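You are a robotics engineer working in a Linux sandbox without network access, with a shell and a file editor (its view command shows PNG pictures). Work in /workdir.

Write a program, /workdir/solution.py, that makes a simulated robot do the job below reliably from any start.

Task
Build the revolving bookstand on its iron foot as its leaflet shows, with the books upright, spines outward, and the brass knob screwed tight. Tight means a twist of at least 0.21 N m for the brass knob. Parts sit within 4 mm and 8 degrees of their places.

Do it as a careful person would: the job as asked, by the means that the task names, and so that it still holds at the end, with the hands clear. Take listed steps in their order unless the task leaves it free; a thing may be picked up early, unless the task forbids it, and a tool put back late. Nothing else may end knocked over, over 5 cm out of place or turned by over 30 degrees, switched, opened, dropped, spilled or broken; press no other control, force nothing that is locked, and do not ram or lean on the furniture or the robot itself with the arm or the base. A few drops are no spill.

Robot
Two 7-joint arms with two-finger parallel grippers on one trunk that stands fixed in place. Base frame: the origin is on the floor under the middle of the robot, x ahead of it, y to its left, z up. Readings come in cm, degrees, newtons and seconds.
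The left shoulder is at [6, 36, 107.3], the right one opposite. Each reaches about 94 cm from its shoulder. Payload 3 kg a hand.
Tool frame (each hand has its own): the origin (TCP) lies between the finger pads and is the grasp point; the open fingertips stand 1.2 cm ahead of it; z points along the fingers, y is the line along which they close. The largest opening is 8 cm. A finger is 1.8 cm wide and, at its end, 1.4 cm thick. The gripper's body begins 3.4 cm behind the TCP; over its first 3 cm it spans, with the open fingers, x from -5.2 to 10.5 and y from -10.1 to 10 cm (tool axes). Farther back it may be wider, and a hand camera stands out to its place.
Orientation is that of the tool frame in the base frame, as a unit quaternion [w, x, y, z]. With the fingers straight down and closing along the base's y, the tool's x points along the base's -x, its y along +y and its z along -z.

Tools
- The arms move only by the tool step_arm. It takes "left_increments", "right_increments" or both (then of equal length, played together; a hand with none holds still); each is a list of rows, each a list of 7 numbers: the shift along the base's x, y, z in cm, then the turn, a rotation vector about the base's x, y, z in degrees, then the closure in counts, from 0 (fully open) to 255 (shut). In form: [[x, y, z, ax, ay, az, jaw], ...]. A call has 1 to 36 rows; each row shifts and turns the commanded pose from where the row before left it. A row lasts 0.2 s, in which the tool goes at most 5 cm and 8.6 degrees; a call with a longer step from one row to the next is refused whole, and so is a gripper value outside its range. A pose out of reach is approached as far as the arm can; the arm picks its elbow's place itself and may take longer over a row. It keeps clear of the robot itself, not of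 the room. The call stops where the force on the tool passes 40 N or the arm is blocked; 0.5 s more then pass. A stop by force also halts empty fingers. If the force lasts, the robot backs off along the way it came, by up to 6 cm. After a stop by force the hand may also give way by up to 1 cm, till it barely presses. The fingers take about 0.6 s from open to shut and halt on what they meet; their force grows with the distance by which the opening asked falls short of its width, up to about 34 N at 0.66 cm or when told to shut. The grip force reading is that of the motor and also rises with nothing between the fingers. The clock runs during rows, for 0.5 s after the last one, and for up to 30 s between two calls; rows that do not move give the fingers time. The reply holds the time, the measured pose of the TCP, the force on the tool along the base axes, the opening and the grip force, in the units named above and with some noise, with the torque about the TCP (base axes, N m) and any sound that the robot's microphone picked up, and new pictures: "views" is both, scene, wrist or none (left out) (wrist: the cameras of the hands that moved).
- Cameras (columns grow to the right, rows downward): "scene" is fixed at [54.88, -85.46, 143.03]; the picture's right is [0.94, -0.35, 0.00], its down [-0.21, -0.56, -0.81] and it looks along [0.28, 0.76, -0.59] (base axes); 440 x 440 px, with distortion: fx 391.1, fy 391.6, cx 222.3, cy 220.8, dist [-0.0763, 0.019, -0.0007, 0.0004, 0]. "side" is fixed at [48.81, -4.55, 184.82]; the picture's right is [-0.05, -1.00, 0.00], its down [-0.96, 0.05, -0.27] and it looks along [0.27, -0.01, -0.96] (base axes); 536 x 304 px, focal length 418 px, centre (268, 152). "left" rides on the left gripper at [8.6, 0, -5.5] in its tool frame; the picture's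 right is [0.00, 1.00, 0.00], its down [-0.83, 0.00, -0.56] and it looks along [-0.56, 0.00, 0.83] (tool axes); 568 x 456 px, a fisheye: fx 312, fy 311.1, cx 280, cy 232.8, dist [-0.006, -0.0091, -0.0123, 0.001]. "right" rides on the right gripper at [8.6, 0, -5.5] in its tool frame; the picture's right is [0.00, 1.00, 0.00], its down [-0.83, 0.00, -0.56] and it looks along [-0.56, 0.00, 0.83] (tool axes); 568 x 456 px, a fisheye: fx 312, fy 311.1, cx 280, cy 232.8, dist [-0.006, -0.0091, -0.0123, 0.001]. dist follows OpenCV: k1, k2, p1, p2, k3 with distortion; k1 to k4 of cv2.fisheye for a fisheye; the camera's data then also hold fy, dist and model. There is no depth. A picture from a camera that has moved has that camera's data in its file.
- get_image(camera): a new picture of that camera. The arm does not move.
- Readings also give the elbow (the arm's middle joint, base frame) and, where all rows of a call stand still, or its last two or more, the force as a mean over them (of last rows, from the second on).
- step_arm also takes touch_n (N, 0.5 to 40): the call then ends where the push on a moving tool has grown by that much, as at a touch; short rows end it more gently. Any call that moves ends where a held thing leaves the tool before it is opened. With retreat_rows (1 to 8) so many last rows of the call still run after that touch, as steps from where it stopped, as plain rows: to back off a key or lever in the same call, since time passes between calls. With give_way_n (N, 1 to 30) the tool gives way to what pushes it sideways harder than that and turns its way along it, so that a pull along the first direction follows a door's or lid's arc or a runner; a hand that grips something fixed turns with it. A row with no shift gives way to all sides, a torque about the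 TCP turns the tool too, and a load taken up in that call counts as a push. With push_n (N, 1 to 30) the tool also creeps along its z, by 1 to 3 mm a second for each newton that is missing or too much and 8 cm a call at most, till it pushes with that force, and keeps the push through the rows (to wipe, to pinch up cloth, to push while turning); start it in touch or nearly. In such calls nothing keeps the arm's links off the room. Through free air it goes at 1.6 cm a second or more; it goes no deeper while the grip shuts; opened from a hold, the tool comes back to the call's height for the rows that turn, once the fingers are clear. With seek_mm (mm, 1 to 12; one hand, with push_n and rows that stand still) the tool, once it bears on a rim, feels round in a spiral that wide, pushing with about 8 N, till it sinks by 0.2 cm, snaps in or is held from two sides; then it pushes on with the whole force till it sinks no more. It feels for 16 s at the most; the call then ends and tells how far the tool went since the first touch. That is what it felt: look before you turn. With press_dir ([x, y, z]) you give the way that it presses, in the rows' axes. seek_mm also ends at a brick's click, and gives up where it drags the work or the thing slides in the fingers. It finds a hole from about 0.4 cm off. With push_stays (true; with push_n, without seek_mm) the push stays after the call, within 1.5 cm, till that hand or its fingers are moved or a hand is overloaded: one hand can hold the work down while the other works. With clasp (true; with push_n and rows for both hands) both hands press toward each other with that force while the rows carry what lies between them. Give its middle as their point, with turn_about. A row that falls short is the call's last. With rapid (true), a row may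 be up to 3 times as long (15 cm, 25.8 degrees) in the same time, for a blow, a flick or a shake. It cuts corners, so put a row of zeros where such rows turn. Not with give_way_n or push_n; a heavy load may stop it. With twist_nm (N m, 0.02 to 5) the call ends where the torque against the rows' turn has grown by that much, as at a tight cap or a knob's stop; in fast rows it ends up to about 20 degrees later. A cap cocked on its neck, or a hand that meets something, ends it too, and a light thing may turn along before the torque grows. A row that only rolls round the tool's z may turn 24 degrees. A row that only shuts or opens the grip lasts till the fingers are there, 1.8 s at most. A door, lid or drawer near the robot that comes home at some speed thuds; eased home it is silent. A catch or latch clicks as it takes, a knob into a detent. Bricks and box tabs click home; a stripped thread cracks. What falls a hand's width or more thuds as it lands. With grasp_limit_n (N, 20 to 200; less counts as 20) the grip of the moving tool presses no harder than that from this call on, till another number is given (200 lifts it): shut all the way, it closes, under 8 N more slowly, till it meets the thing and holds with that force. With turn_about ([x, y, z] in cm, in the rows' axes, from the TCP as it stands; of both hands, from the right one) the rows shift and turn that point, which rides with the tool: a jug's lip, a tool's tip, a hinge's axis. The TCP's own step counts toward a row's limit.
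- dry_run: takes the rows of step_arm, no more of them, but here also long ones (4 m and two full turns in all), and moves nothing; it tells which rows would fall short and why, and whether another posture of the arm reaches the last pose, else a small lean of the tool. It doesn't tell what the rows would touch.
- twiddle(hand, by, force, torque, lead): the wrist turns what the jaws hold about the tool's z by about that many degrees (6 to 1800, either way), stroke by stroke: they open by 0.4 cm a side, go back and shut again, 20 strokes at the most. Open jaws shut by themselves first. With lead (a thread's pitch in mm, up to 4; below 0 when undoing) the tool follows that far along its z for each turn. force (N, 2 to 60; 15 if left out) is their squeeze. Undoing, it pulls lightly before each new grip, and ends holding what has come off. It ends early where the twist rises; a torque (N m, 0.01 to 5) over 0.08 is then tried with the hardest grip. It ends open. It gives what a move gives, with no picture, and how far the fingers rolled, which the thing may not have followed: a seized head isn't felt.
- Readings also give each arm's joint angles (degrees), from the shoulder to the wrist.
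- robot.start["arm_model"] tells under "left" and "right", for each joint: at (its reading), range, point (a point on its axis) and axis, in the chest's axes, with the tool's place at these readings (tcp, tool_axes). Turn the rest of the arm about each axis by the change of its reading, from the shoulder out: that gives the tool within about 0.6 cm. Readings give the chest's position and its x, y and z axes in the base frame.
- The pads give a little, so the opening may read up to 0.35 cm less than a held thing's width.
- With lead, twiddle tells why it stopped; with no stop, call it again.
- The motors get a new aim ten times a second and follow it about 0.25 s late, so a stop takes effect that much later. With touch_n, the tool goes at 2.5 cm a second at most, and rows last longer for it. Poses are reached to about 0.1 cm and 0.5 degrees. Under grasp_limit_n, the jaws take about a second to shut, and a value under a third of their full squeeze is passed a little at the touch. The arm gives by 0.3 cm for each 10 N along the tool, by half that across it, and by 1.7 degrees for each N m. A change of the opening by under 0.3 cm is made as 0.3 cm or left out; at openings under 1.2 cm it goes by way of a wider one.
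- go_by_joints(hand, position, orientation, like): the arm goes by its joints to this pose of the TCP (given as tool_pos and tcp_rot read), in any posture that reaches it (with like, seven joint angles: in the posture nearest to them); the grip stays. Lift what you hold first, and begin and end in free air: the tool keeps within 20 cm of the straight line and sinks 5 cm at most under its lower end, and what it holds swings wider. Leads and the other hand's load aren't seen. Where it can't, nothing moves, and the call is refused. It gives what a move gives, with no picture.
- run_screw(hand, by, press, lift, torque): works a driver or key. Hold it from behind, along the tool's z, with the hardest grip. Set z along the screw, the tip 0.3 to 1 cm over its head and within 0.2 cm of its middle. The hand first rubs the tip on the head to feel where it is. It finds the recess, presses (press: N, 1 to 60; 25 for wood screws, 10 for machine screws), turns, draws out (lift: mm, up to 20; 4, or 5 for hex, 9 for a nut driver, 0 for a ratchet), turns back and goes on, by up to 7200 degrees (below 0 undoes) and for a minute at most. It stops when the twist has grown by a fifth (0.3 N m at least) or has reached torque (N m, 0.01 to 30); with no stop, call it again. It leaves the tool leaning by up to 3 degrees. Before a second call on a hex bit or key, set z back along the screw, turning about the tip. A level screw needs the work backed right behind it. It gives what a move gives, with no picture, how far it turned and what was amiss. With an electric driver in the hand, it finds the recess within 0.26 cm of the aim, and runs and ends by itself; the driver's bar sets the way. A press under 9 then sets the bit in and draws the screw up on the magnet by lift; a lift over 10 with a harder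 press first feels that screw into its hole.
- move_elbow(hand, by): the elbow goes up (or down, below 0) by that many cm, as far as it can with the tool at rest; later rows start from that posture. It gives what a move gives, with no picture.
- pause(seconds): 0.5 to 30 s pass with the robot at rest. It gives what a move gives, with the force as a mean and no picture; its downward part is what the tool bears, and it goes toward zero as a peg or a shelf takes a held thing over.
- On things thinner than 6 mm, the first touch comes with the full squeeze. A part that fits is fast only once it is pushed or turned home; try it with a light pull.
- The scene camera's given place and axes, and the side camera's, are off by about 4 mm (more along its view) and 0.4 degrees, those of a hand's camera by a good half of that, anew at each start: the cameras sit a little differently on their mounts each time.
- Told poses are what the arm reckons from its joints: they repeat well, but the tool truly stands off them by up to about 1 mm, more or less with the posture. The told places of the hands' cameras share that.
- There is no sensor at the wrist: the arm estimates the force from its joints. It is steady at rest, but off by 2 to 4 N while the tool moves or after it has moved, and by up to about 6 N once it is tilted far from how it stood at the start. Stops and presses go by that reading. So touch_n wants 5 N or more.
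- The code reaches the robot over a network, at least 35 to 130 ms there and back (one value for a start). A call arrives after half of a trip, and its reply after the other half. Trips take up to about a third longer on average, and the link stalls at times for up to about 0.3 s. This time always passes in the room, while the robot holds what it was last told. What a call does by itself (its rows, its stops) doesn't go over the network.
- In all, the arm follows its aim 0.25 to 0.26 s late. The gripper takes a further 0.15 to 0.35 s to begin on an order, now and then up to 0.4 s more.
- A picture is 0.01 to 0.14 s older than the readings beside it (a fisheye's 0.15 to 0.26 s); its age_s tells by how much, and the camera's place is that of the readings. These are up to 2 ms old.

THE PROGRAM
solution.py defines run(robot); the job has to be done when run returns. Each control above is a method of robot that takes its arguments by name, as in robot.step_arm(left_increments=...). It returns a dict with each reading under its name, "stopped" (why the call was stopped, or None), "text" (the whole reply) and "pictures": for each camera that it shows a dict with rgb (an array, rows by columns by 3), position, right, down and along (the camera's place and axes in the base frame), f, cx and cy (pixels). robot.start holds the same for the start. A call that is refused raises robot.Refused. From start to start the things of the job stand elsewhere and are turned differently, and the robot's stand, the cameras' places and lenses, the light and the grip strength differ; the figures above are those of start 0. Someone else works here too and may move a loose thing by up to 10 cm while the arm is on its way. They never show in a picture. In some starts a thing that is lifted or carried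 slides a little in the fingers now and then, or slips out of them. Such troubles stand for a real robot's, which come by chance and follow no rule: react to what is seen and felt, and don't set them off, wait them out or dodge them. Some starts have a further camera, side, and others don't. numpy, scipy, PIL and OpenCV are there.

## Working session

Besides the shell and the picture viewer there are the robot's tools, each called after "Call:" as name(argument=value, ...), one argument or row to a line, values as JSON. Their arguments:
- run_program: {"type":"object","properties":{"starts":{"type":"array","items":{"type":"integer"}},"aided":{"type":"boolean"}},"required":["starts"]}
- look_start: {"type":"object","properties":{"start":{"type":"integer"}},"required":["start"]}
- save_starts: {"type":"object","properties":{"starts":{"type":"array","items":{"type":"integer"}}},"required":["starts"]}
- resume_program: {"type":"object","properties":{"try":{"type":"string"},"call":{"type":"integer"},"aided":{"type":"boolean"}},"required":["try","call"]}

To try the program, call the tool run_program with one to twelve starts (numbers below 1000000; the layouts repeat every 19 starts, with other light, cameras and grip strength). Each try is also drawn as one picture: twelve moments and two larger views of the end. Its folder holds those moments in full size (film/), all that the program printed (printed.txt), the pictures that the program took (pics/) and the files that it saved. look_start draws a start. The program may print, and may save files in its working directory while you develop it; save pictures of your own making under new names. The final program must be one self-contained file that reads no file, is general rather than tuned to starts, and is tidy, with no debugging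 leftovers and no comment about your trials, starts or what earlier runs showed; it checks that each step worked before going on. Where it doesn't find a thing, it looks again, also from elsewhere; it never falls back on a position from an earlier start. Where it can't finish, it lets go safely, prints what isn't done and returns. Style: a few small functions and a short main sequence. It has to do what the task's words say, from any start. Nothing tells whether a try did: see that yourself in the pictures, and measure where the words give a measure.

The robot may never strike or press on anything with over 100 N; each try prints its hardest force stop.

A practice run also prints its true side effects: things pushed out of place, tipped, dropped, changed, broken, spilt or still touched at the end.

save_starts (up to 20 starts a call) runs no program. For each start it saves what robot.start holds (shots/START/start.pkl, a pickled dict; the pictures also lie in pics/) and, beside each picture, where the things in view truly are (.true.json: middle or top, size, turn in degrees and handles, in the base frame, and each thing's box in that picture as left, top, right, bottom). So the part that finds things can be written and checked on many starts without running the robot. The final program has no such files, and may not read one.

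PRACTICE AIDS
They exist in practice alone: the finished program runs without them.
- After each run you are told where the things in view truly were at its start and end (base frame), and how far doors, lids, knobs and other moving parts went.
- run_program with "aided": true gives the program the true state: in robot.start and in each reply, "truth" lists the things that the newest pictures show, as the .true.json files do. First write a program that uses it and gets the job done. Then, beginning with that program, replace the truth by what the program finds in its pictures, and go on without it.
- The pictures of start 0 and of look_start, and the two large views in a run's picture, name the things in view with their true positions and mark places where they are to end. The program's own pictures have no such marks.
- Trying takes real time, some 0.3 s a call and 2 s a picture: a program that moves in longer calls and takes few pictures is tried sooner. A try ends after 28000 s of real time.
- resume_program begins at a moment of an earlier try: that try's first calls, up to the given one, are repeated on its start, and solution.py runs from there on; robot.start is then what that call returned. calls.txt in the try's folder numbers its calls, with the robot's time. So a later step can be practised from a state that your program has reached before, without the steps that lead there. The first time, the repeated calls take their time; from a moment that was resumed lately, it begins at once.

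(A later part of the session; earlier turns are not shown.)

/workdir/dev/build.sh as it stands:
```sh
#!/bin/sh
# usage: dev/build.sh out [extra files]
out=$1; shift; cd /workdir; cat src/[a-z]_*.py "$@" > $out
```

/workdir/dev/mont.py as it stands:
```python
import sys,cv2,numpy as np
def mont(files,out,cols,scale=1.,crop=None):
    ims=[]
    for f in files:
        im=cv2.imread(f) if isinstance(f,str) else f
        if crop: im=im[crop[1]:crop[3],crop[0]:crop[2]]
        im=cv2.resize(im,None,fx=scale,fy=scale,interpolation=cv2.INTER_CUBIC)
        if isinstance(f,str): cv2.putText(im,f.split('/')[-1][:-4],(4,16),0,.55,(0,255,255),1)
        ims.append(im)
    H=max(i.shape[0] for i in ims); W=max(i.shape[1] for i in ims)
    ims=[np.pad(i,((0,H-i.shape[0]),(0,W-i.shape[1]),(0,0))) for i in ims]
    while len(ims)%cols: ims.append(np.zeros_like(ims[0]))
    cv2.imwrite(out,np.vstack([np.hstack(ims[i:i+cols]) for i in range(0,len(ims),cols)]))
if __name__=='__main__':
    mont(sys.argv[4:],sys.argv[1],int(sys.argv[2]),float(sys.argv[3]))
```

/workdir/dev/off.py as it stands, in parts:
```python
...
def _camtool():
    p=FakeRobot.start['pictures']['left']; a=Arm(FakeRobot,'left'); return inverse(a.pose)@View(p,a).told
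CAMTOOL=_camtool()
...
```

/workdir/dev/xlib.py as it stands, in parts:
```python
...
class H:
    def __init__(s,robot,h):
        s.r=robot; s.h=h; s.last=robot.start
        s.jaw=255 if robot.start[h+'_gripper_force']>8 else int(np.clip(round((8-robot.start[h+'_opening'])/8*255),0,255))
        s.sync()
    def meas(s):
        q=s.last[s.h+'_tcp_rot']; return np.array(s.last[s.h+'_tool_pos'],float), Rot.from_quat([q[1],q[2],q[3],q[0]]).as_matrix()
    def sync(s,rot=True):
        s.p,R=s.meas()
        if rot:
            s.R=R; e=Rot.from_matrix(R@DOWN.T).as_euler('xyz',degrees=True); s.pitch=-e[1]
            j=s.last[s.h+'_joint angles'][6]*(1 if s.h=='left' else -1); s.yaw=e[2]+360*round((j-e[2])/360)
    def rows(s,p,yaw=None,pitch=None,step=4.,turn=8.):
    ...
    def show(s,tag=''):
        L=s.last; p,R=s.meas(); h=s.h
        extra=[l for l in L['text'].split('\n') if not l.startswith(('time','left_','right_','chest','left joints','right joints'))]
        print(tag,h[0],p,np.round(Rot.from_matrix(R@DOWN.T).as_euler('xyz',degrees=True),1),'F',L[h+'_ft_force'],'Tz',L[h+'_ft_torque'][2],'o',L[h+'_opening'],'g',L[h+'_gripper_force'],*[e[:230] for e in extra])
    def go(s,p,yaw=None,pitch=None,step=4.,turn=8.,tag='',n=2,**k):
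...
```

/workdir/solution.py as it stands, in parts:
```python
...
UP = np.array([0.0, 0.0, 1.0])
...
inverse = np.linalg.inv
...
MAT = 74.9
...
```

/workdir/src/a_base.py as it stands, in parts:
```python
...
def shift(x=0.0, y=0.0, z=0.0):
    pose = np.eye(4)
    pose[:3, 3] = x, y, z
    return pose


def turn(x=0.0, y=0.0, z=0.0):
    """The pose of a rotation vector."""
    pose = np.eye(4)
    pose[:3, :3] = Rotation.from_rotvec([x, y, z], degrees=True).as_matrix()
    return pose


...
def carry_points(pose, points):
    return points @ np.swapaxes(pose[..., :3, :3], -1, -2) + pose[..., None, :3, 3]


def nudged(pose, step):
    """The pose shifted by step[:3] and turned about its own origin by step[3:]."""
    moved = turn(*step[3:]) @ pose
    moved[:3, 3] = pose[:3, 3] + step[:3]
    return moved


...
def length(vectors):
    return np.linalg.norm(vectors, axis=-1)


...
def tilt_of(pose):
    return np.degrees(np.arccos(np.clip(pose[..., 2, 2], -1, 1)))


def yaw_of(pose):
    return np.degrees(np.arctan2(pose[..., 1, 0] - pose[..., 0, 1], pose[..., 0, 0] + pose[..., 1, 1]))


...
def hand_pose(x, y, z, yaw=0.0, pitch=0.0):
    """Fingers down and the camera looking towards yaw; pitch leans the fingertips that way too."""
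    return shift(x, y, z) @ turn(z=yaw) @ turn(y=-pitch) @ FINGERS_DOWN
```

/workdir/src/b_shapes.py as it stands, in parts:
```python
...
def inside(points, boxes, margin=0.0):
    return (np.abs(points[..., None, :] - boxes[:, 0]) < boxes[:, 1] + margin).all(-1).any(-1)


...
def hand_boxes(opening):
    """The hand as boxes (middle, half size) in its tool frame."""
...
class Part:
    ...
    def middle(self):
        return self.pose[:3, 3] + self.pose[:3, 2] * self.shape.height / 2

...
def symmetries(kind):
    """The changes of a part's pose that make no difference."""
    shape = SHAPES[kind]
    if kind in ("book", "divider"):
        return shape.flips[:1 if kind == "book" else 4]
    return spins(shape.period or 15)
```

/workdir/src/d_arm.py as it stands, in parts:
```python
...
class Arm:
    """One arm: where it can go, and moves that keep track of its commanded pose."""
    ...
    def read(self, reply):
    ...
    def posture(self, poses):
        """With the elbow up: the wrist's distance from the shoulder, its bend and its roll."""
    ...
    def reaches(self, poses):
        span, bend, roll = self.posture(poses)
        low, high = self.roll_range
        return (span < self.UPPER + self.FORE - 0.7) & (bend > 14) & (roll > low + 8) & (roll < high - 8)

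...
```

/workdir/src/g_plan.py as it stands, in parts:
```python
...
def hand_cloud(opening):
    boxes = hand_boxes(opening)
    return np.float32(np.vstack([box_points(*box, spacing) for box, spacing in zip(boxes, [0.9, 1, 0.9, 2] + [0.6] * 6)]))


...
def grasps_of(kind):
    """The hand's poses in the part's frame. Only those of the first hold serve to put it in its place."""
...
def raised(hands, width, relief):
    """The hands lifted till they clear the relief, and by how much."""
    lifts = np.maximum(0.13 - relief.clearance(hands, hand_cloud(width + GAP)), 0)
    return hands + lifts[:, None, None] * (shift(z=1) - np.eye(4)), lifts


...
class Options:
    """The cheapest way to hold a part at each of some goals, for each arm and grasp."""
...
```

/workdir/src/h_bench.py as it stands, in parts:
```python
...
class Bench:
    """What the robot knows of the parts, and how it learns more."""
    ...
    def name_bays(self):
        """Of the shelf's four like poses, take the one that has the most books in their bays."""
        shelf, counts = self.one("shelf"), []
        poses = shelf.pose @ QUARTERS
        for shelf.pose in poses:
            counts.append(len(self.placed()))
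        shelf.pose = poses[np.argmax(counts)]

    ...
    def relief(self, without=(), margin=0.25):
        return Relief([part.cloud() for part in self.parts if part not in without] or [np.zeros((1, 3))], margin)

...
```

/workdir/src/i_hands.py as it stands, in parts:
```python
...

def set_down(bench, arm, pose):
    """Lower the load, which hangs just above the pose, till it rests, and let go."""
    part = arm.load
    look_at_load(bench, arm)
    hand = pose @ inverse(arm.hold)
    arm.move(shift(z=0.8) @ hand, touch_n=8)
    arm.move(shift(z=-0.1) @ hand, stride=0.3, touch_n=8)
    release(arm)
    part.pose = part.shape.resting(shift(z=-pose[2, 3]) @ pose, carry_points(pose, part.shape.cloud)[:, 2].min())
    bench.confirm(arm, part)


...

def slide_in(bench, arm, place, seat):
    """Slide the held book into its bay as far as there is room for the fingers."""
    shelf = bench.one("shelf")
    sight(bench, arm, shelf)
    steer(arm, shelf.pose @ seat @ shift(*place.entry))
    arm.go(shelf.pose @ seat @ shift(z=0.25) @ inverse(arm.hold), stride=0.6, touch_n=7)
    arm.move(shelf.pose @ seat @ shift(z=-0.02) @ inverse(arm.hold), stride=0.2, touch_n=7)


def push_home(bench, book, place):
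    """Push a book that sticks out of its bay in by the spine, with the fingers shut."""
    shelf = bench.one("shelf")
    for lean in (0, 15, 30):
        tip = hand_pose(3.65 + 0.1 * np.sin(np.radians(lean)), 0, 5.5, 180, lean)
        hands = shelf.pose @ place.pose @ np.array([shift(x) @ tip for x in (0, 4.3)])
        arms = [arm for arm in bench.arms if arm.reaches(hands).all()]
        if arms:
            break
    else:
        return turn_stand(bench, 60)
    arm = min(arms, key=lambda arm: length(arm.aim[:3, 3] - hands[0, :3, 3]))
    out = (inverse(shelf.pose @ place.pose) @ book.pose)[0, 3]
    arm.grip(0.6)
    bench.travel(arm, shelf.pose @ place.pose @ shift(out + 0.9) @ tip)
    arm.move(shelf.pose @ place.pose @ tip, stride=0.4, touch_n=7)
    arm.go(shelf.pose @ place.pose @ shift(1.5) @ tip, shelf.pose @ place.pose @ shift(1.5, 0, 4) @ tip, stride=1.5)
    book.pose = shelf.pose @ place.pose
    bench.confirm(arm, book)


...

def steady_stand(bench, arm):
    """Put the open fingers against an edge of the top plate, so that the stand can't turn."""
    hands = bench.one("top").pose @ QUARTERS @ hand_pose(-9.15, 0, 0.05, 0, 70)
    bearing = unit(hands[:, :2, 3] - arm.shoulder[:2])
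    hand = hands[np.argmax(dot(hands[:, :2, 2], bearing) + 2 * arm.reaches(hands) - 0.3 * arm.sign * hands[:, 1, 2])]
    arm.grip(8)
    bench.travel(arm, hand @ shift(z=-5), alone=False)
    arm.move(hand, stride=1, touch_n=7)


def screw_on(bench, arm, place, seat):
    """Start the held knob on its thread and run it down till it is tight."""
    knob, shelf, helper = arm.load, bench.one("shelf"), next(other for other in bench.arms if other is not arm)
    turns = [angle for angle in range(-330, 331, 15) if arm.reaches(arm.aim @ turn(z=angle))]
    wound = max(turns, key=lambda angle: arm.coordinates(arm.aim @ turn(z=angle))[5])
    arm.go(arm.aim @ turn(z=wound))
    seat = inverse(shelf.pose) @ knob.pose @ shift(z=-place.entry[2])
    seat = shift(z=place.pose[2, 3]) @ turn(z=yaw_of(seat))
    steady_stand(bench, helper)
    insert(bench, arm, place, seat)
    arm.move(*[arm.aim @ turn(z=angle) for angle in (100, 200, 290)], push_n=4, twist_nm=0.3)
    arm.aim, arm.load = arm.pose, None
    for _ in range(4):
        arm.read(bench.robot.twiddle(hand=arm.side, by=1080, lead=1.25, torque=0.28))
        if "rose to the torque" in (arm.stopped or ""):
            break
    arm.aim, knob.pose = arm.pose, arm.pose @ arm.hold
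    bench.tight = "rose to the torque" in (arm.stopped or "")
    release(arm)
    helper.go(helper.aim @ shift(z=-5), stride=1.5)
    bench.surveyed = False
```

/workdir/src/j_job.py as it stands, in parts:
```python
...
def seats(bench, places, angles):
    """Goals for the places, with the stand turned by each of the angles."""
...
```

View /workdir/start0/pics/000_scene.png

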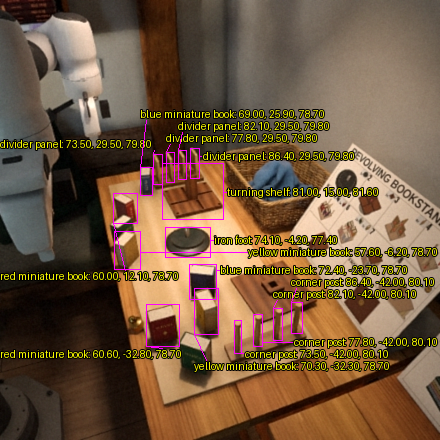

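```bash
cd /workdir; ls -la v runs/018_start19 runs/022_start57 dev/lay | head -70; cat runs/018_start19/calls.txt | head -20; cat dev/t9.py; cat dev/cam.py
```

```text
dev/lay:
total 224
drwxr-xr-x 2 agent agent 4096 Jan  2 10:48 .
drwxr-xr-x 3 agent agent 4096 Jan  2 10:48 ..
-rw-r--r-- 1 agent agent 8047 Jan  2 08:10 38.pkl
-rw-r--r-- 1 agent agent 8047 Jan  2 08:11 39.pkl
-rw-r--r-- 1 agent agent 8047 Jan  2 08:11 40.pkl
-rw-r--r-- 1 agent agent 8047 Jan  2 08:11 41.pkl
-rw-r--r-- 1 agent agent 8047 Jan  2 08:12 42.pkl
-rw-r--r-- 1 agent agent 8047 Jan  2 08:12 43.pkl
-rw-r--r-- 1 agent agent 8047 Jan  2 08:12 44.pkl
-rw-r--r-- 1 agent agent 8047 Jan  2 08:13 45.pkl
-rw-r--r-- 1 agent agent 8047 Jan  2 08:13 46.pkl
-rw-r--r-- 1 agent agent 8047 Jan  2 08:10 47.pkl
-rw-r--r-- 1 agent agent 8047 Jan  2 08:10 48.pkl
-rw-r--r-- 1 agent agent 8047 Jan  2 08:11 49.pkl
-rw-r--r-- 1 agent agent 8047 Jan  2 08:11 50.pkl
-rw-r--r-- 1 agent agent 8047 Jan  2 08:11 51.pkl
-rw-r--r-- 1 agent agent 8047 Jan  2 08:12 52.pkl
-rw-r--r-- 1 agent agent 8047 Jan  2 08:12 53.pkl
-rw-r--r-- 1 agent agent 8047 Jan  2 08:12 54.pkl
-rw-r--r-- 1 agent agent 8047 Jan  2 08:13 55.pkl
-rw-r--r-- 1 agent agent 8047 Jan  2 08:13 56.pkl
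-rw-r--r-- 1 agent agent 8047 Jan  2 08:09 57.pkl
-rw-r--r-- 1 agent agent 8047 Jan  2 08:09 59.pkl
-rw-r--r-- 1 agent agent 8047 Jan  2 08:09 62.pkl
-rw-r--r-- 1 agent agent 8047 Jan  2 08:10 64.pkl
-rw-r--r-- 1 agent agent 8047 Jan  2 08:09 68.pkl
-rw-r--r-- 1 agent agent 8047 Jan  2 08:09 70.pkl
-rw-r--r-- 1 agent agent 8047 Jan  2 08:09 73.pkl
-rw-r--r-- 1 agent agent 8047 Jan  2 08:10 74.pkl

runs/018_start19:
total 1068
drwxr-xr-x  2 agent agent    4096 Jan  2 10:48 .
drwxr-xr-x 54 agent agent    4096 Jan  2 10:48 ..
-rw-r--r--  1 agent agent    2119 Jan  1  1970 calls.txt
-rw-r--r--  1 agent agent 1071882 Jan  1  1970 film.png
-rw-r--r--  1 agent agent    2292 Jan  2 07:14 printed.txt
-rw-r--r--  1 agent agent    3499 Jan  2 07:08 solution.py

runs/022_start57:
total 1220
drwxr-xr-x  2 agent agent    4096 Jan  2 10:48 .
drwxr-xr-x 54 agent agent    4096 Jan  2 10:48 ..
-rw-r--r--  1 agent agent     511 Jan  1  1970 calls.txt
-rw-r--r--  1 agent agent 1207241 Jan  1  1970 film.png
-rw-r--r--  1 agent agent       0 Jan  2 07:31 printed.txt
-rw-r--r--  1 agent agent   24870 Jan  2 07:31 solution.py

v:
total 19480
drwxr-xr-x 2 agent agent    4096 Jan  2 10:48 .
drwxr-xr-x 9 agent agent    4096 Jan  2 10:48 ..
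-rw-r--r-- 1 agent agent 1524337 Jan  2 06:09 0_left.png
-rw-r--r-- 1 agent agent 1540186 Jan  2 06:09 0_right.png
-rw-r--r-- 1 agent agent 1490531 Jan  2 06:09 0_scene.png
-rw-r--r-- 1 agent agent 1445522 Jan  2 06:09 0_side.png
-rw-r--r-- 1 agent agent 1835669 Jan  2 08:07 a.png
-rw-r--r-- 1 agent agent  631067 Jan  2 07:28 b.png
-rw-r--r-- 1 agent agent 2113335 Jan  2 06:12 leaf009.png
-rw-r--r-- 1 agent agent 1891119 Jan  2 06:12 leaf018.png
-rw-r--r-- 1 agent agent  915476 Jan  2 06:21 leaf_final.png
-rw-r--r-- 1 agent agent 3325301 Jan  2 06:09 side_0.png
-rw-r--r-- 1 agent agent 3207032 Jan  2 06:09 side_9.png
1 2.2 s step_arm
2 5.1 s step_arm
3 6.7 s step_arm
4 8.2 s step_arm
5 10.0 s step_arm
6 11.2 s step_arm
7 12.3 s step_arm
8 14.7 s step_arm
9 15.8 s step_arm
10 17.0 s step_arm
11 18.1 s step_arm
12 19.3 s step_arm
13 21.1 s step_arm
14 24.0 s step_arm
15 26.6 s step_arm
16 27.8 s step_arm
17 29.3 s step_arm
18 30.5 s step_arm
19 32.4 s step_arm
20 35.8 s step_arm
from off import *
def files(s): return [f for f in sorted(glob.glob(f'/workdir/runs/0[12][290]_start{s}/pics/*.png')) if '/000_' not in f]
for n in map(int,sys.argv[1:]):
  B=Bench(FakeRobot); V,arms=loadviews(files(n),arms={a.side:a for a in B.arms}); T=truth(n); t0=time.time(); ok=B.recognise(V)
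  line=[]
  for kind in COUNTS:
    got=B.all(kind)
    bad=sum(min([np.hypot(*(q.middle()-x['centre'])[:2]) for q in got]+[9])>.3 for x in T if kind in x['name'])
    line.append('%s%s %.2f'%(kind[:3],' MISSING' if len(got)<COUNTS[kind] else ' BAD' if bad else '',min([q.support for q in got]+[1])))
  print(n,'%.0fs'%(time.time()-t0),*line,[(q.kind[:3],round(tilt_of(q.pose)),q.pose[2,3].round(2).item()) for q in B.parts if tilt_of(q.pose)>1.5 or q.kind=='knob'],flush=True)
  pickle.dump([(q.kind,q.pose,q.colour,q.misfits) for q in B.parts],open(f'/workdir/dev/lay/{n}.pkl','wb'))
import numpy as np, cv2, json, pickle
def loadpic(path):
    p=json.load(open(path[:-4]+'.json')); p['rgb']=cv2.imread(path)[:,:,::-1].copy(); return p
def axes(p):
    M=np.array([p['right'],p['down'],p['along']],float)
    u,_,v=np.linalg.svd(M); return u@v
def project(p,X):
    X=np.asarray(X,float); c=(X-np.asarray(p['position']))@axes(p).T
    fx=p['f']; fy=p.get('fy',fx); m=p.get('model')
    if m=='fisheye':
        r=np.hypot(c[...,0],c[...,1])+1e-12; t=np.arctan2(r,c[...,2]); k=p['dist']
        td=t*(1+k[0]*t**2+k[1]*t**4+k[2]*t**6+k[3]*t**8)
        x=c[...,0]/r*td; y=c[...,1]/r*td
    else:
        x=c[...,0]/c[...,2]; y=c[...,1]/c[...,2]
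        if m=='radial':
            k1,k2,p1,p2,k3=p['dist']; r2=x*x+y*y; g=1+k1*r2+k2*r2**2+k3*r2**3
            x,y=x*g+2*p1*x*y+p2*(r2+2*x*x), y*g+p1*(r2+2*y*y)+2*p2*x*y
    return np.stack([p['cx']+fx*x,p['cy']+fy*y],-1)
def ray(p,uv):
    uv=np.asarray(uv,float); fx=p['f']; fy=p.get('fy',fx); m=p.get('model')
    x=(uv[...,0]-p['cx'])/fx; y=(uv[...,1]-p['cy'])/fy
    if m=='fisheye':
        td=np.hypot(x,y)+1e-12; t=td.copy(); k=p['dist']
        for _ in range(20): t=td/(1+k[0]*t**2+k[1]*t**4+k[2]*t**6+k[3]*t**8)
        d=np.stack([x/td*np.sin(t),y/td*np.sin(t),np.cos(t)],-1)
    else:
        if m=='radial':
            k1,k2,p1,p2,k3=p['dist']; x0,y0=x,y
            for _ in range(20):
                r2=x*x+y*y; g=1+k1*r2+k2*r2**2+k3*r2**3
                x,y=(x0-2*p1*x*y-p2*(r2+2*x*x))/g,(y0-p1*(r2+2*y*y)-2*p2*x*y)/g
        d=np.stack([x,y,np.ones_like(x)],-1); d/=np.linalg.norm(d,axis=-1,keepdims=True)
    return d@axes(p)
def onz(p,uv,z):
    d=ray(p,uv); o=np.asarray(p['position']); return o+d*((z-o[2])/d[...,2])[...,None]
def tri(obs):
    A=np.zeros((3,3)); b=np.zeros(3)
    for p,uv in obs:
        d=ray(p,uv); M=np.eye(3)-np.outer(d,d); A+=M; b+=M@np.asarray(p['position'])
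    return np.linalg.solve(A,b)
def ortho(p,z,x0,x1,y0,y1,s,interp=cv2.INTER_CUBIC):
    """top view, up=+x, left=+y; s px/cm"""
    xs=x1-(np.arange(int((x1-x0)*s))+.5)/s; ys=y1-(np.arange(int((y1-y0)*s))+.5)/s
    X,Y=np.meshgrid(xs,ys,indexing='ij'); uv=project(p,np.stack([X,Y,np.full_like(X,z)],-1)).astype(np.float32)
    return cv2.remap(p['rgb'],uv[...,0],uv[...,1],interp)
def save(path,rgb): cv2.imwrite(path,np.ascontiguousarray(rgb[:,:,::-1]) if rgb.ndim==3 else rgb)
```

```bash
cd /workdir; cat > dev/kin.py <<'EOF'
"""kinematic harness: python3 dev/kin.py [-v] starts..."""
import sys,traceback
from off import *
import off
G=off.__dict__
VERB='-v' in sys.argv
class Refused(Exception): pass
class KinRobot:
    Refused=Refused
    def __init__(s,n):
        s.start=pickle.load(open(f'/workdir/shots/{n%19 if not os.path.exists(f"/workdir/shots/{n}") else n}/start.pkl','rb'))
        s.pose={}; s.open={'left':8.,'right':8.}; s.t=0; s.calls=0; s.pics=0; s.hits={}; s.carried=0
        for side in('left','right'): s.pose[side]=Arm(s,side).pose
    def reply(s,stopped=None):
        r={'stopped':stopped,'time':s.t,'text':''}
        for side,p in s.pose.items():
            x,y,z,w=Rotation.from_matrix(p[:3,:3]).as_quat()
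            r.update({side+'_tcp_rot':[w,x,y,z],side+'_tool_pos':list(p[:3,3]),side+'_opening':s.open[side],side+'_ft_force':[0,0,0],side+'_ft_torque':[0,0,0],side+'_joint angles':[0]*7,side+'_gripper_force':0})
        return r
    def note(s,key):
        key=(s.doing,)+key; s.hits[key]=s.hits.get(key,0)+1
    def check(s,side):
        arm=next(a for a in s.bench.arms if a.side==side); p=s.pose[side]
        if not arm.reaches(p): s.note((side,'unreachable',tuple(np.round(arm.posture(p)).tolist())[0:1]))
        boxes=hand_boxes(s.open[side])
        for q in s.bench.parts:
            if q is arm.load: continue
            if length(q.middle()-p[:3,3])<q.shape.radius+22:
                pts=carry_points(inverse(p)@q.pose,q.shape.sparse)
                if inside(pts,boxes,-0.12 if s.jaw<255 else -0.2).any(): s.note((side,'hand',q.kind))
                if arm.load and length(q.middle()-p[:3,3])<q.shape.radius+14 and 'insert' not in s.doing and 'screw' not in s.doing and 'turn_stand' not in s.doing:
                    pts=carry_points(inverse(q.pose)@p@arm.hold,arm.load.shape.sparse)
                    if inside(pts,q.shape.cores,-0.15).any() and 'rack' not in q.kind: s.note((side,'load',arm.load.kind,q.kind))
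        o='left' if side=='right' else 'right'
        if length(s.pose[o][:3,3]-p[:3,3])<35 and inside(carry_points(inverse(s.pose[o])@p,hand_cloud(8.)),hand_boxes(s.open[o]),1).any(): s.note((side,'other hand'))
    def step_arm(s,left_increments=None,right_increments=None,**o):
        side,rows=('left',left_increments) if left_increments else ('right',right_increments)
        s.calls+=1; s.t+=.6; assert 1<=len(rows)<=36
        s.doing='>'.join(f.name for f in traceback.extract_stack() if f.name in('pick','carry','insert','screw_on','turn_stand','push_home','slide_in','release','set_down','park','tour','steady_stand','travel'))
        arm=next(a for a in s.bench.arms if a.side==side)
        for r in rows:
            r=np.array(r); roll=abs(r[3:6]@s.pose[side][:3,2])>length(r[3:6])*.9999
            assert length(r[:3])<=5 and length(r[3:6])<=(24 if roll else 8.6),(r,s.doing)
            s.t+=max(.2,length(r[:3])/2.5) if 'touch_n' in o else .2
            if arm.load: s.carried+=max(.2,length(r[:3])/2.5) if 'touch_n' in o else .2
            s.jaw=r[6]; want=8*(1-r[6]/255)
            if r[6]==255 and s.open[side]>want:
                fr=sys._getframe()
                while fr and 'plan' not in fr.f_locals: fr=fr.f_back
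                if not arm.load and fr: s.open[side]=float(fr.f_locals['plan'].width)
            else: s.open[side]=want
            s.pose[side]=nudged(s.pose[side],r[:6]); s.check(side)
        return s.reply()
    def get_image(s,camera): s.pics+=1; s.t+=.1; return {'pictures':{camera:None}}
    def twiddle(s,**k): s.t+=20; s.open[k['hand']]=3.8; return s.reply('the twist at the wrist rose to the torque asked for')
class DView:
    def __init__(s,*a): pass
def dfit(parts,*a,**k):
    for p in parts: p.support,p.seen=.7,30
def install(n,edit=None):
    def recognise(self,views):
        if not self.parts:
            for kind,pose,colour,mis in pickle.load(open(f'/workdir/dev/lay/{n}.pkl','rb')):
                p=Part(kind,pose); p.colour,p.misfits=colour,mis; self.parts.append(p)
            if edit: edit(self)
        self.name_bays(); return True
    Bench.recognise=recognise
G.update(View=DView,fit=dfit,read_book=lambda *a:None)
LOG=[]
_follow=G['follow']; _init=Bench.__init__; _push=G['push_home']
def init(self,robot): _init(self,robot); robot.bench=self
Bench.__init__=init
def follow(bench,plan):
    h=plan.pose@plan.grasp
    LOG.append('%s%s:%s%s'%(plan.arm.side[0].upper(),plan.part.kind[:3],'spin%d'%plan.goal.spin if plan.goal.spin else 'ok' if plan.goal.place else 'aside','(%d)'%round(180-tilt_of(h)) if tilt_of(h)<178 else ''))
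    if VERB: print(LOG[-1],'cost %.1f'%plan.cost,plan.part.pose[:3,3],'->',plan.pose[:3,3],'t=%.0f'%bench.robot.t,flush=True)
    return _follow(bench,plan)
G['follow']=follow
def go(n,edit=None):
    LOG.clear(); install(n,edit); R=KinRobot(n); t0=time.time()
    try: G['run'](R)
    except Exception: traceback.print_exc()
    print(n,'cpu %.0f sim %.0f carried %.0f calls %d pics %d site'%(time.time()-t0,R.t,R.carried,R.calls,R.pics),R.bench.one('foot').pose[:2,3],' '.join(LOG))
    for k,v in R.hits.items(): print('    HIT',k,v)
    sys.stdout.flush(); return R
if __name__=='__main__':
    for n in [int(a) for a in sys.argv[1:] if a[0]!='-']: go(n)
EOF
cd dev; OMP_NUM_THREADS=1 timeout 500 python3 kin.py -v 39 2>&1 | tail -60
```

```text
Rkno:aside cost 30.0 [ 68.   -22.25  74.9 ] -> [ 68.   -22.25  74.9 ] t=3072
Rkno:aside cost 30.0 [ 68.   -22.25  74.9 ] -> [ 68.   -22.25  74.9 ] t=3089
Rkno:aside cost 30.0 [ 68.   -22.25  74.9 ] -> [ 68.   -22.25  74.9 ] t=3106
Rkno:aside cost 30.0 [ 68.   -22.25  74.9 ] -> [ 68.   -22.25  74.9 ] t=3122
Rkno:aside cost 30.0 [ 68.   -22.25  74.9 ] -> [ 68.   -22.25  74.9 ] t=3139
Rkno:aside cost 30.0 [ 68.   -22.25  74.9 ] -> [ 68.   -22.25  74.9 ] t=3155
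Rkno:aside cost 30.0 [ 68.   -22.25  74.9 ] -> [ 68.   -22.25  74.9 ] t=3172
Rkno:aside cost 30.0 [ 68.   -22.25  74.9 ] -> [ 68.   -22.25  74.9 ] t=3189
Rkno:aside cost 30.0 [ 68.   -22.25  74.9 ] -> [ 68.   -22.25  74.9 ] t=3205
Rkno:aside cost 30.0 [ 68.   -22.25  74.9 ] -> [ 68.   -22.25  74.9 ] t=3222
Rkno:aside cost 30.0 [ 68.   -22.25  74.9 ] -> [ 68.   -22.25  74.9 ] t=3238
Rkno:aside cost 30.0 [ 68.   -22.25  74.9 ] -> [ 68.   -22.25  74.9 ] t=3255
Rkno:aside cost 30.0 [ 68.   -22.25  74.9 ] -> [ 68.   -22.25  74.9 ] t=3272
Rkno:aside cost 30.0 [ 68.   -22.25  74.9 ] -> [ 68.   -22.25  74.9 ] t=3288
Rkno:aside cost 30.0 [ 68.   -22.25  74.9 ] -> [ 68.   -22.25  74.9 ] t=3305
Rkno:aside cost 30.0 [ 68.   -22.25  74.9 ] -> [ 68.   -22.25  74.9 ] t=3321
Rkno:aside cost 30.0 [ 68.   -22.25  74.9 ] -> [ 68.   -22.25  74.9 ] t=3338
Rkno:aside cost 30.0 [ 68.   -22.25  74.9 ] -> [ 68.   -22.25  74.9 ] t=3355
Rkno:aside cost 30.0 [ 68.   -22.25  74.9 ] -> [ 68.   -22.25  74.9 ] t=3371
Rkno:aside cost 30.0 [ 68.   -22.25  74.9 ] -> [ 68.   -22.25  74.9 ] t=3388
Rkno:aside cost 30.0 [ 68.   -22.25  74.9 ] -> [ 68.   -22.25  74.9 ] t=3404
Rkno:aside cost 30.0 [ 68.   -22.25  74.9 ] -> [ 68.   -22.25  74.9 ] t=3421
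Rkno:aside cost 30.0 [ 68.   -22.25  74.9 ] -> [ 68.   -22.25  74.9 ] t=3438
Rkno:aside cost 30.0 [ 68.   -22.25  74.9 ] -> [ 68.   -22.25  74.9 ] t=3454
Rkno:aside cost 30.0 [ 68.   -22.25  74.9 ] -> [ 68.   -22.25  74.9 ] t=3471
Rkno:aside cost 30.0 [ 68.   -22.25  74.9 ] -> [ 68.   -22.25  74.9 ] t=3487
Rkno:aside cost 30.0 [ 68.   -22.25  74.9 ] -> [ 68.   -22.25  74.9 ] t=3504
Rkno:aside cost 30.0 [ 68.   -22.25  74.9 ] -> [ 68.   -22.25  74.9 ] t=3521
Rkno:aside cost 30.0 [ 68.   -22.25  74.9 ] -> [ 68.   -22.25  74.9 ] t=3537
Rkno:aside cost 30.0 [ 68.   -22.25  74.9 ] -> [ 68.   -22.25  74.9 ] t=3554
Rkno:aside cost 30.0 [ 68.   -22.25  74.9 ] -> [ 68.   -22.25  74.9 ] t=3570
Rkno:aside cost 30.0 [ 68.   -22.25  74.9 ] -> [ 68.   -22.25  74.9 ] t=3587
Rkno:aside cost 30.0 [ 68.   -22.25  74.9 ] -> [ 68.   -22.25  74.9 ] t=3604
Rkno:aside cost 30.0 [ 68.   -22.25  74.9 ] -> [ 68.   -22.25  74.9 ] t=3620
Rkno:aside cost 30.0 [ 68.   -22.25  74.9 ] -> [ 68.   -22.25  74.9 ] t=3637
Rkno:aside cost 30.0 [ 68.   -22.25  74.9 ] -> [ 68.   -22.25  74.9 ] t=3653
Rkno:aside cost 30.0 [ 68.   -22.25  74.9 ] -> [ 68.   -22.25  74.9 ] t=3670
Not in place: knob
39 cpu 246 sim 3691 carried 960 calls 2194 pics 794 site [79. -7.] Rfoo:aside(15) Lshe:ok(15) Ldiv:ok(15) Ldiv:spin45(15) Ldiv:ok(15) Ldiv:spin90(15) Ldiv:ok(15) Ldiv:aside(15) Ldiv:spin90(15) Ldiv:ok(15) Rpos:ok Rpos:ok Rpos:ok(15) Rpos:ok(30) Rboo:ok Lboo:spin-45 Lboo:ok Rboo:spin-15 Rboo:ok Rboo:spin15 Rboo:ok Rboo:spin75 Rboo:ok Lboo:aside Lboo:ok Rboo:spin90 Rboo:ok Lboo:aside Lboo:ok Rtop:ok Rkno:aside(15) Rkno:aside Rkno:aside Rkno:aside Rkno:aside Rkno:aside Rkno:aside Rkno:aside Rkno:aside Rkno:aside Rkno:aside Rkno:aside Rkno:aside Rkno:aside Rkno:aside Rkno:aside Rkno:aside Rkno:aside Rkno:aside Rkno:aside Rkno:aside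 Rkno:aside Rkno:aside Rkno:aside Rkno:aside Rkno:aside Rkno:aside Rkno:aside Rkno:aside Rkno:aside Rkno:aside Rkno:aside Rkno:aside Rkno:aside Rkno:aside Rkno:aside Rkno:aside Rkno:aside Rkno:aside Rkno:aside Rkno:aside Rkno:aside Rkno:aside Rkno:aside Rkno:aside Rkno:aside Rkno:aside Rkno:aside Rkno:aside Rkno:aside Rkno:aside Rkno:aside Rkno:aside Rkno:aside Rkno:aside Rkno:aside Rkno:aside Rkno:aside Rkno:aside Rkno:aside Rkno:aside Rkno:aside Rkno:aside Rkno:aside Rkno:aside Rkno:aside Rkno:aside Rkno:aside Rkno:aside Rkno:aside Rkno:aside Rkno:aside Rkno:aside Rkno:aside Rkno:aside Rkno:aside Rkno:aside Rkno:aside Rkno:aside Rkno:aside Rkno:aside Rkno:aside Rkno:aside Rkno:aside Rkno:aside Rkno:aside Rkno:aside Rkno:aside Rkno:aside Rkno:aside Rkno:aside Rkno:aside Rkno:aside Rkno:aside Rkno:aside Rkno:aside Rkno:aside Rkno:aside Rkno:aside Rkno:aside Rkno:aside Rkno:aside Rkno:aside Rkno:aside Rkno:aside Rkno:aside Rkno:aside Rkno:aside Rkno:aside Rkno:aside Rkno:aside Rkno:aside Rkno:aside Rkno:aside Rkno:aside Rkno:aside Rkno:aside Rkno:aside Rkno:aside Rkno:aside Rkno:aside Rkno:aside Rkno:aside Rkno:aside Rkno:aside Rkno:aside Rkno:aside Rkno:aside Rkno:aside Rkno:aside Rkno:aside Rkno:aside Rkno:aside Rkno:aside Rkno:aside Rkno:aside Rkno:aside Rkno:aside Rkno:aside Rkno:aside Rkno:aside Rkno:aside Rkno:aside Rkno:aside Rkno:aside Rkno:aside Rkno:aside Rkno:aside Rkno:aside Rkno:aside Rkno:aside Rkno:aside Rkno:aside Rkno:aside Rkno:aside Rkno:aside Rkno:aside Rkno:aside Rkno:aside Rkno:aside Rkno:aside Rkno:aside
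    HIT ('pick>travel', 'right', 'unreachable', (72.0,)) 2
    HIT ('pick>travel', 'right', 'unreachable', (71.0,)) 1
    HIT ('set_down', 'right', 'load', 'foot', 'mat') 3
    HIT ('travel', 'left', 'unreachable', (73.0,)) 2
    HIT ('travel', 'left', 'unreachable', (72.0,)) 4
    HIT ('travel', 'left', 'unreachable', (71.0,)) 1
    HIT ('turn_stand>pick>travel', 'right', 'unreachable', (72.0,)) 10
    HIT ('turn_stand>pick>travel', 'right', 'unreachable', (71.0,)) 5
    HIT ('pick>travel>park', 'right', 'unreachable', (71.0,)) 4
    HIT ('pick>travel>park', 'right', 'unreachable', (72.0,)) 14
    HIT ('turn_stand>pick>travel>park', 'left', 'unreachable', (71.0,)) 1
    HIT ('turn_stand>pick>travel>park', 'left', 'unreachable', (72.0,)) 7
    HIT ('set_down', 'left', 'load', 'divider', 'mat') 3
    HIT ('pick>travel>park', 'left', 'unreachable', (71.0,)) 1
    HIT ('pick>travel>park', 'left', 'unreachable', (72.0,)) 2
    HIT ('push_home', 'right', 'hand', 'book') 56
    HIT ('push_home', 'right', 'hand', 'divider') 12
    HIT ('push_home', 'left', 'hand', 'book') 34
    HIT ('push_home', 'left', 'hand', 'post') 3
    HIT ('push_home', 'right', 'hand', 'post') 3
    HIT ('travel', 'right', 'unreachable', (72.0,)) 3
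```

```bash
cd /workdir; python3 - <<'EOF'
s=open('dev/kin.py').read()
s=s.replace("    return _follow(bench,plan)\n","    if len(LOG)>60 or (len(LOG)>4 and len(set(LOG[-4:]))==1 and 'aside' in LOG[-1]): raise SystemError('loop')\n    return _follow(bench,plan)\n")
s=s.replace("except Exception: traceback.print_exc()","except SystemError as e: print('LOOP')\n    except Exception: traceback.print_exc()")
s=s.replace("tuple(np.round(arm.posture(p)).tolist())[0:1])","*[w for w,b in zip(('span','bend','roll'),(arm.posture(p)[0]>71.6,arm.posture(p)[1]<14,not arm.roll_range[0]+8<arm.posture(p)[2]<arm.roll_range[1]-8)) if b])")
s=s.replace("if not arm.reaches(p): s.note","if not arm.reaches(p) and not 71.2<arm.posture(p)[0]<71.6: s.note")
open('dev/kin.py','w').write(s)
EOF
cat > dev/k1.py <<'EOF'
from kin import *
R=KinRobot(39); a=Arm(R,'right')
for pitch in (0,15,30):
  out=[]
  for z in (76,85,90,94,98,102,106):
    d=np.arange(70,100,.1); ok=a.reaches(np.array([hand_pose(6+x,-36,z,0,pitch) for x in d]))
    out.append((z,round(float(d[ok].max()),1)))
  print(pitch,out)
for n in range(38,57):
  L=pickle.load(open(f'/workdir/dev/lay/{n}.pkl','rb'))
  print(n,*['%s %.0f,%.0f'%(k[:3],p[0,3],p[1,3]) for k,p,c,m in L if k in('foot','shelf','top','knob')],*['%s %.0f,%.0f@%.0f'%(k[:3],p[0,3],p[1,3],yaw_of(p)) for k,p,c,m in L if 'rack' in k])
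EOF
cd dev; python3 k1.py
```

```text
0 [(76, 79.2), (85, 80.0), (90, 79.9), (94, 79.6), (98, 79.0), (102, 78.2), (106, 77.2)]
15 [(76, 83.9), (85, 85.0), (90, 85.1), (94, 85.0), (98, 84.6), (102, 84.0), (106, 83.1)]
30 [(76, 87.2), (85, 88.8), (90, 89.2), (94, 89.3), (98, 89.2), (102, 88.8), (106, 88.2)]
38 top 88,-29 she 81,15 foo 74,-4 kno 56,-28 div 80,30@-0 pos 80,-42@-0
39 top 83,-25 she 83,14 foo 81,-5 kno 67,-13 div 82,28@179 pos 81,-43@-1
40 she 82,5 top 79,-38 foo 74,-15 kno 58,-21 div 81,23@-1 pos 80,-48@-1
41 top 87,-27 foo 83,-2 she 81,15 kno 57,-40 div 80,29@0 pos 80,-42@-0
42 top 81,-30 she 82,9 foo 78,-13 kno 57,-38 div 81,23@179 pos 80,-48@-1
43 top 79,-27 foo 82,-4 she 81,14 kno 55,-18 div 80,28@-0 pos 80,-43@-0
44 she 83,20 top 79,-27 foo 76,1 kno 80,-12 div 82,34@-1 pos 81,-37@180
45 she 84,9 foo 86,-8 top 85,-32 kno 57,-16 div 80,29@0 pos 80,-42@180
46 top 86,-30 foo 83,-3 she 80,15 kno 85,-16 div 79,30@1 pos 80,-42@1
47 she 81,15 top 87,-29 foo 78,-2 kno 63,-14 div 80,30@-0 pos 80,-42@0
48 top 80,-22 foo 84,-4 she 80,23 kno 71,-11 div 78,35@1 pos 80,-36@1
49 she 81,19 top 88,-22 foo 84,-3 kno 65,-8 div 80,34@-1 pos 80,-38@179
50 foo 83,0 top 86,-25 she 80,19 kno 63,-11 div 79,33@-1 pos 78,-38@180
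51 top 84,-26 foo 82,-7 she 80,15 kno 55,-24 div 82,29@-0 pos 81,-42@-0
52 top 88,-29 she 81,15 foo 74,-5 kno 57,-39 div 80,29@0 pos 80,-42@0
53 foo 78,-7 she 82,14 top 86,-28 kno 56,-11 div 81,28@178 pos 79,-43@178
54 she 81,20 top 87,-18 foo 83,2 kno 55,-32 div 80,34@-0 pos 80,-37@-0
55 top 85,-23 foo 78,-6 she 82,15 kno 64,-15 div 81,30@0 pos 81,-42@1
56 top 82,-23 she 81,15 foo 77,-4 kno 56,-22 div 80,29@-0 pos 80,-42@-0
```

```bash
cd /workdir; cat > dev/k2.py <<'EOF'
from kin import *
install(39); R=KinRobot(39); B=Bench(R); B.recognise([])
B.one('foot').pose=shift(79,-7,MAT); B.one('shelf').pose=shift(79,-7,MAT+2)@turn(z=20); B.one('top').pose=B.one('shelf').pose@shift(z=10)
g=seats(B,[PLACES[-1]],[0])[0]; gr=grasps_of('knob')
hands=g.poses[:,None]@gr.poses[:1]
for a in B.arms: print(a.reaches(hands).sum(), raised(hands[:,0],3,g.relief)[1], g.entry)
EOF
cd dev; python3 k2.py
```

```text
0 [0.] [0.  0.  2.2]
1 [0.] [0.  0.  2.2]
```

```bash
cd /workdir; cat >> dev/k2.py <<'EOF'
k=B.one('knob'); print(k.pose[:3,3],tilt_of(k.pose))
st=Options(B.arms,'knob',[Goal(k.pose[None],UP,B.relief([k]))],True); print(st.costs[0][:,:6]); print(gr.final[:6],gr.costs[:6])
en=Options(B.arms,'knob',[g],True); print(en.costs[0][:,:6])
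EOF
cd dev; python3 k2.py
```

```text
0 [0.] [0.  0.  2.2]
1 [0.] [0.  0.  2.2]
[ 67.42 -12.93  74.86] 0.004298272526183493
[[inf inf inf inf inf inf]
 [inf inf inf inf inf inf]]
[ True False False False False False] [0 1 1 1 1 1]
[[inf inf inf inf inf inf]
 [inf inf inf inf inf inf]]
```

```bash
cd /workdir; cat >> dev/k2.py <<'EOF'
a=B.arms[1]; h=(g.poses[:,None]@symmetries('knob')).reshape(-1,4,4)@gr.poses[0]
print(h[0][:3,3],a.reaches(h).sum(),a.reaches(h@BACKED).sum(),raised(h,3,g.relief)[1], a.posture(h[0]@BACKED))
EOF
cd dev; python3 k2.py | tail -3
```

```text
[[inf inf inf inf inf inf]
 [inf inf inf inf inf inf]]
[79.   -7.   90.42] 21 21 [0. 0. 0. 0. 0. 0. 0. 0. 0. 0. 0. 0. 0. 0. 0. 0. 0. 0. 0. 0. 0. 0. 0. 0.] (np.float64(70.17128397886762), np.float64(72.56861396486106), np.float64(1.6727373218406))
```

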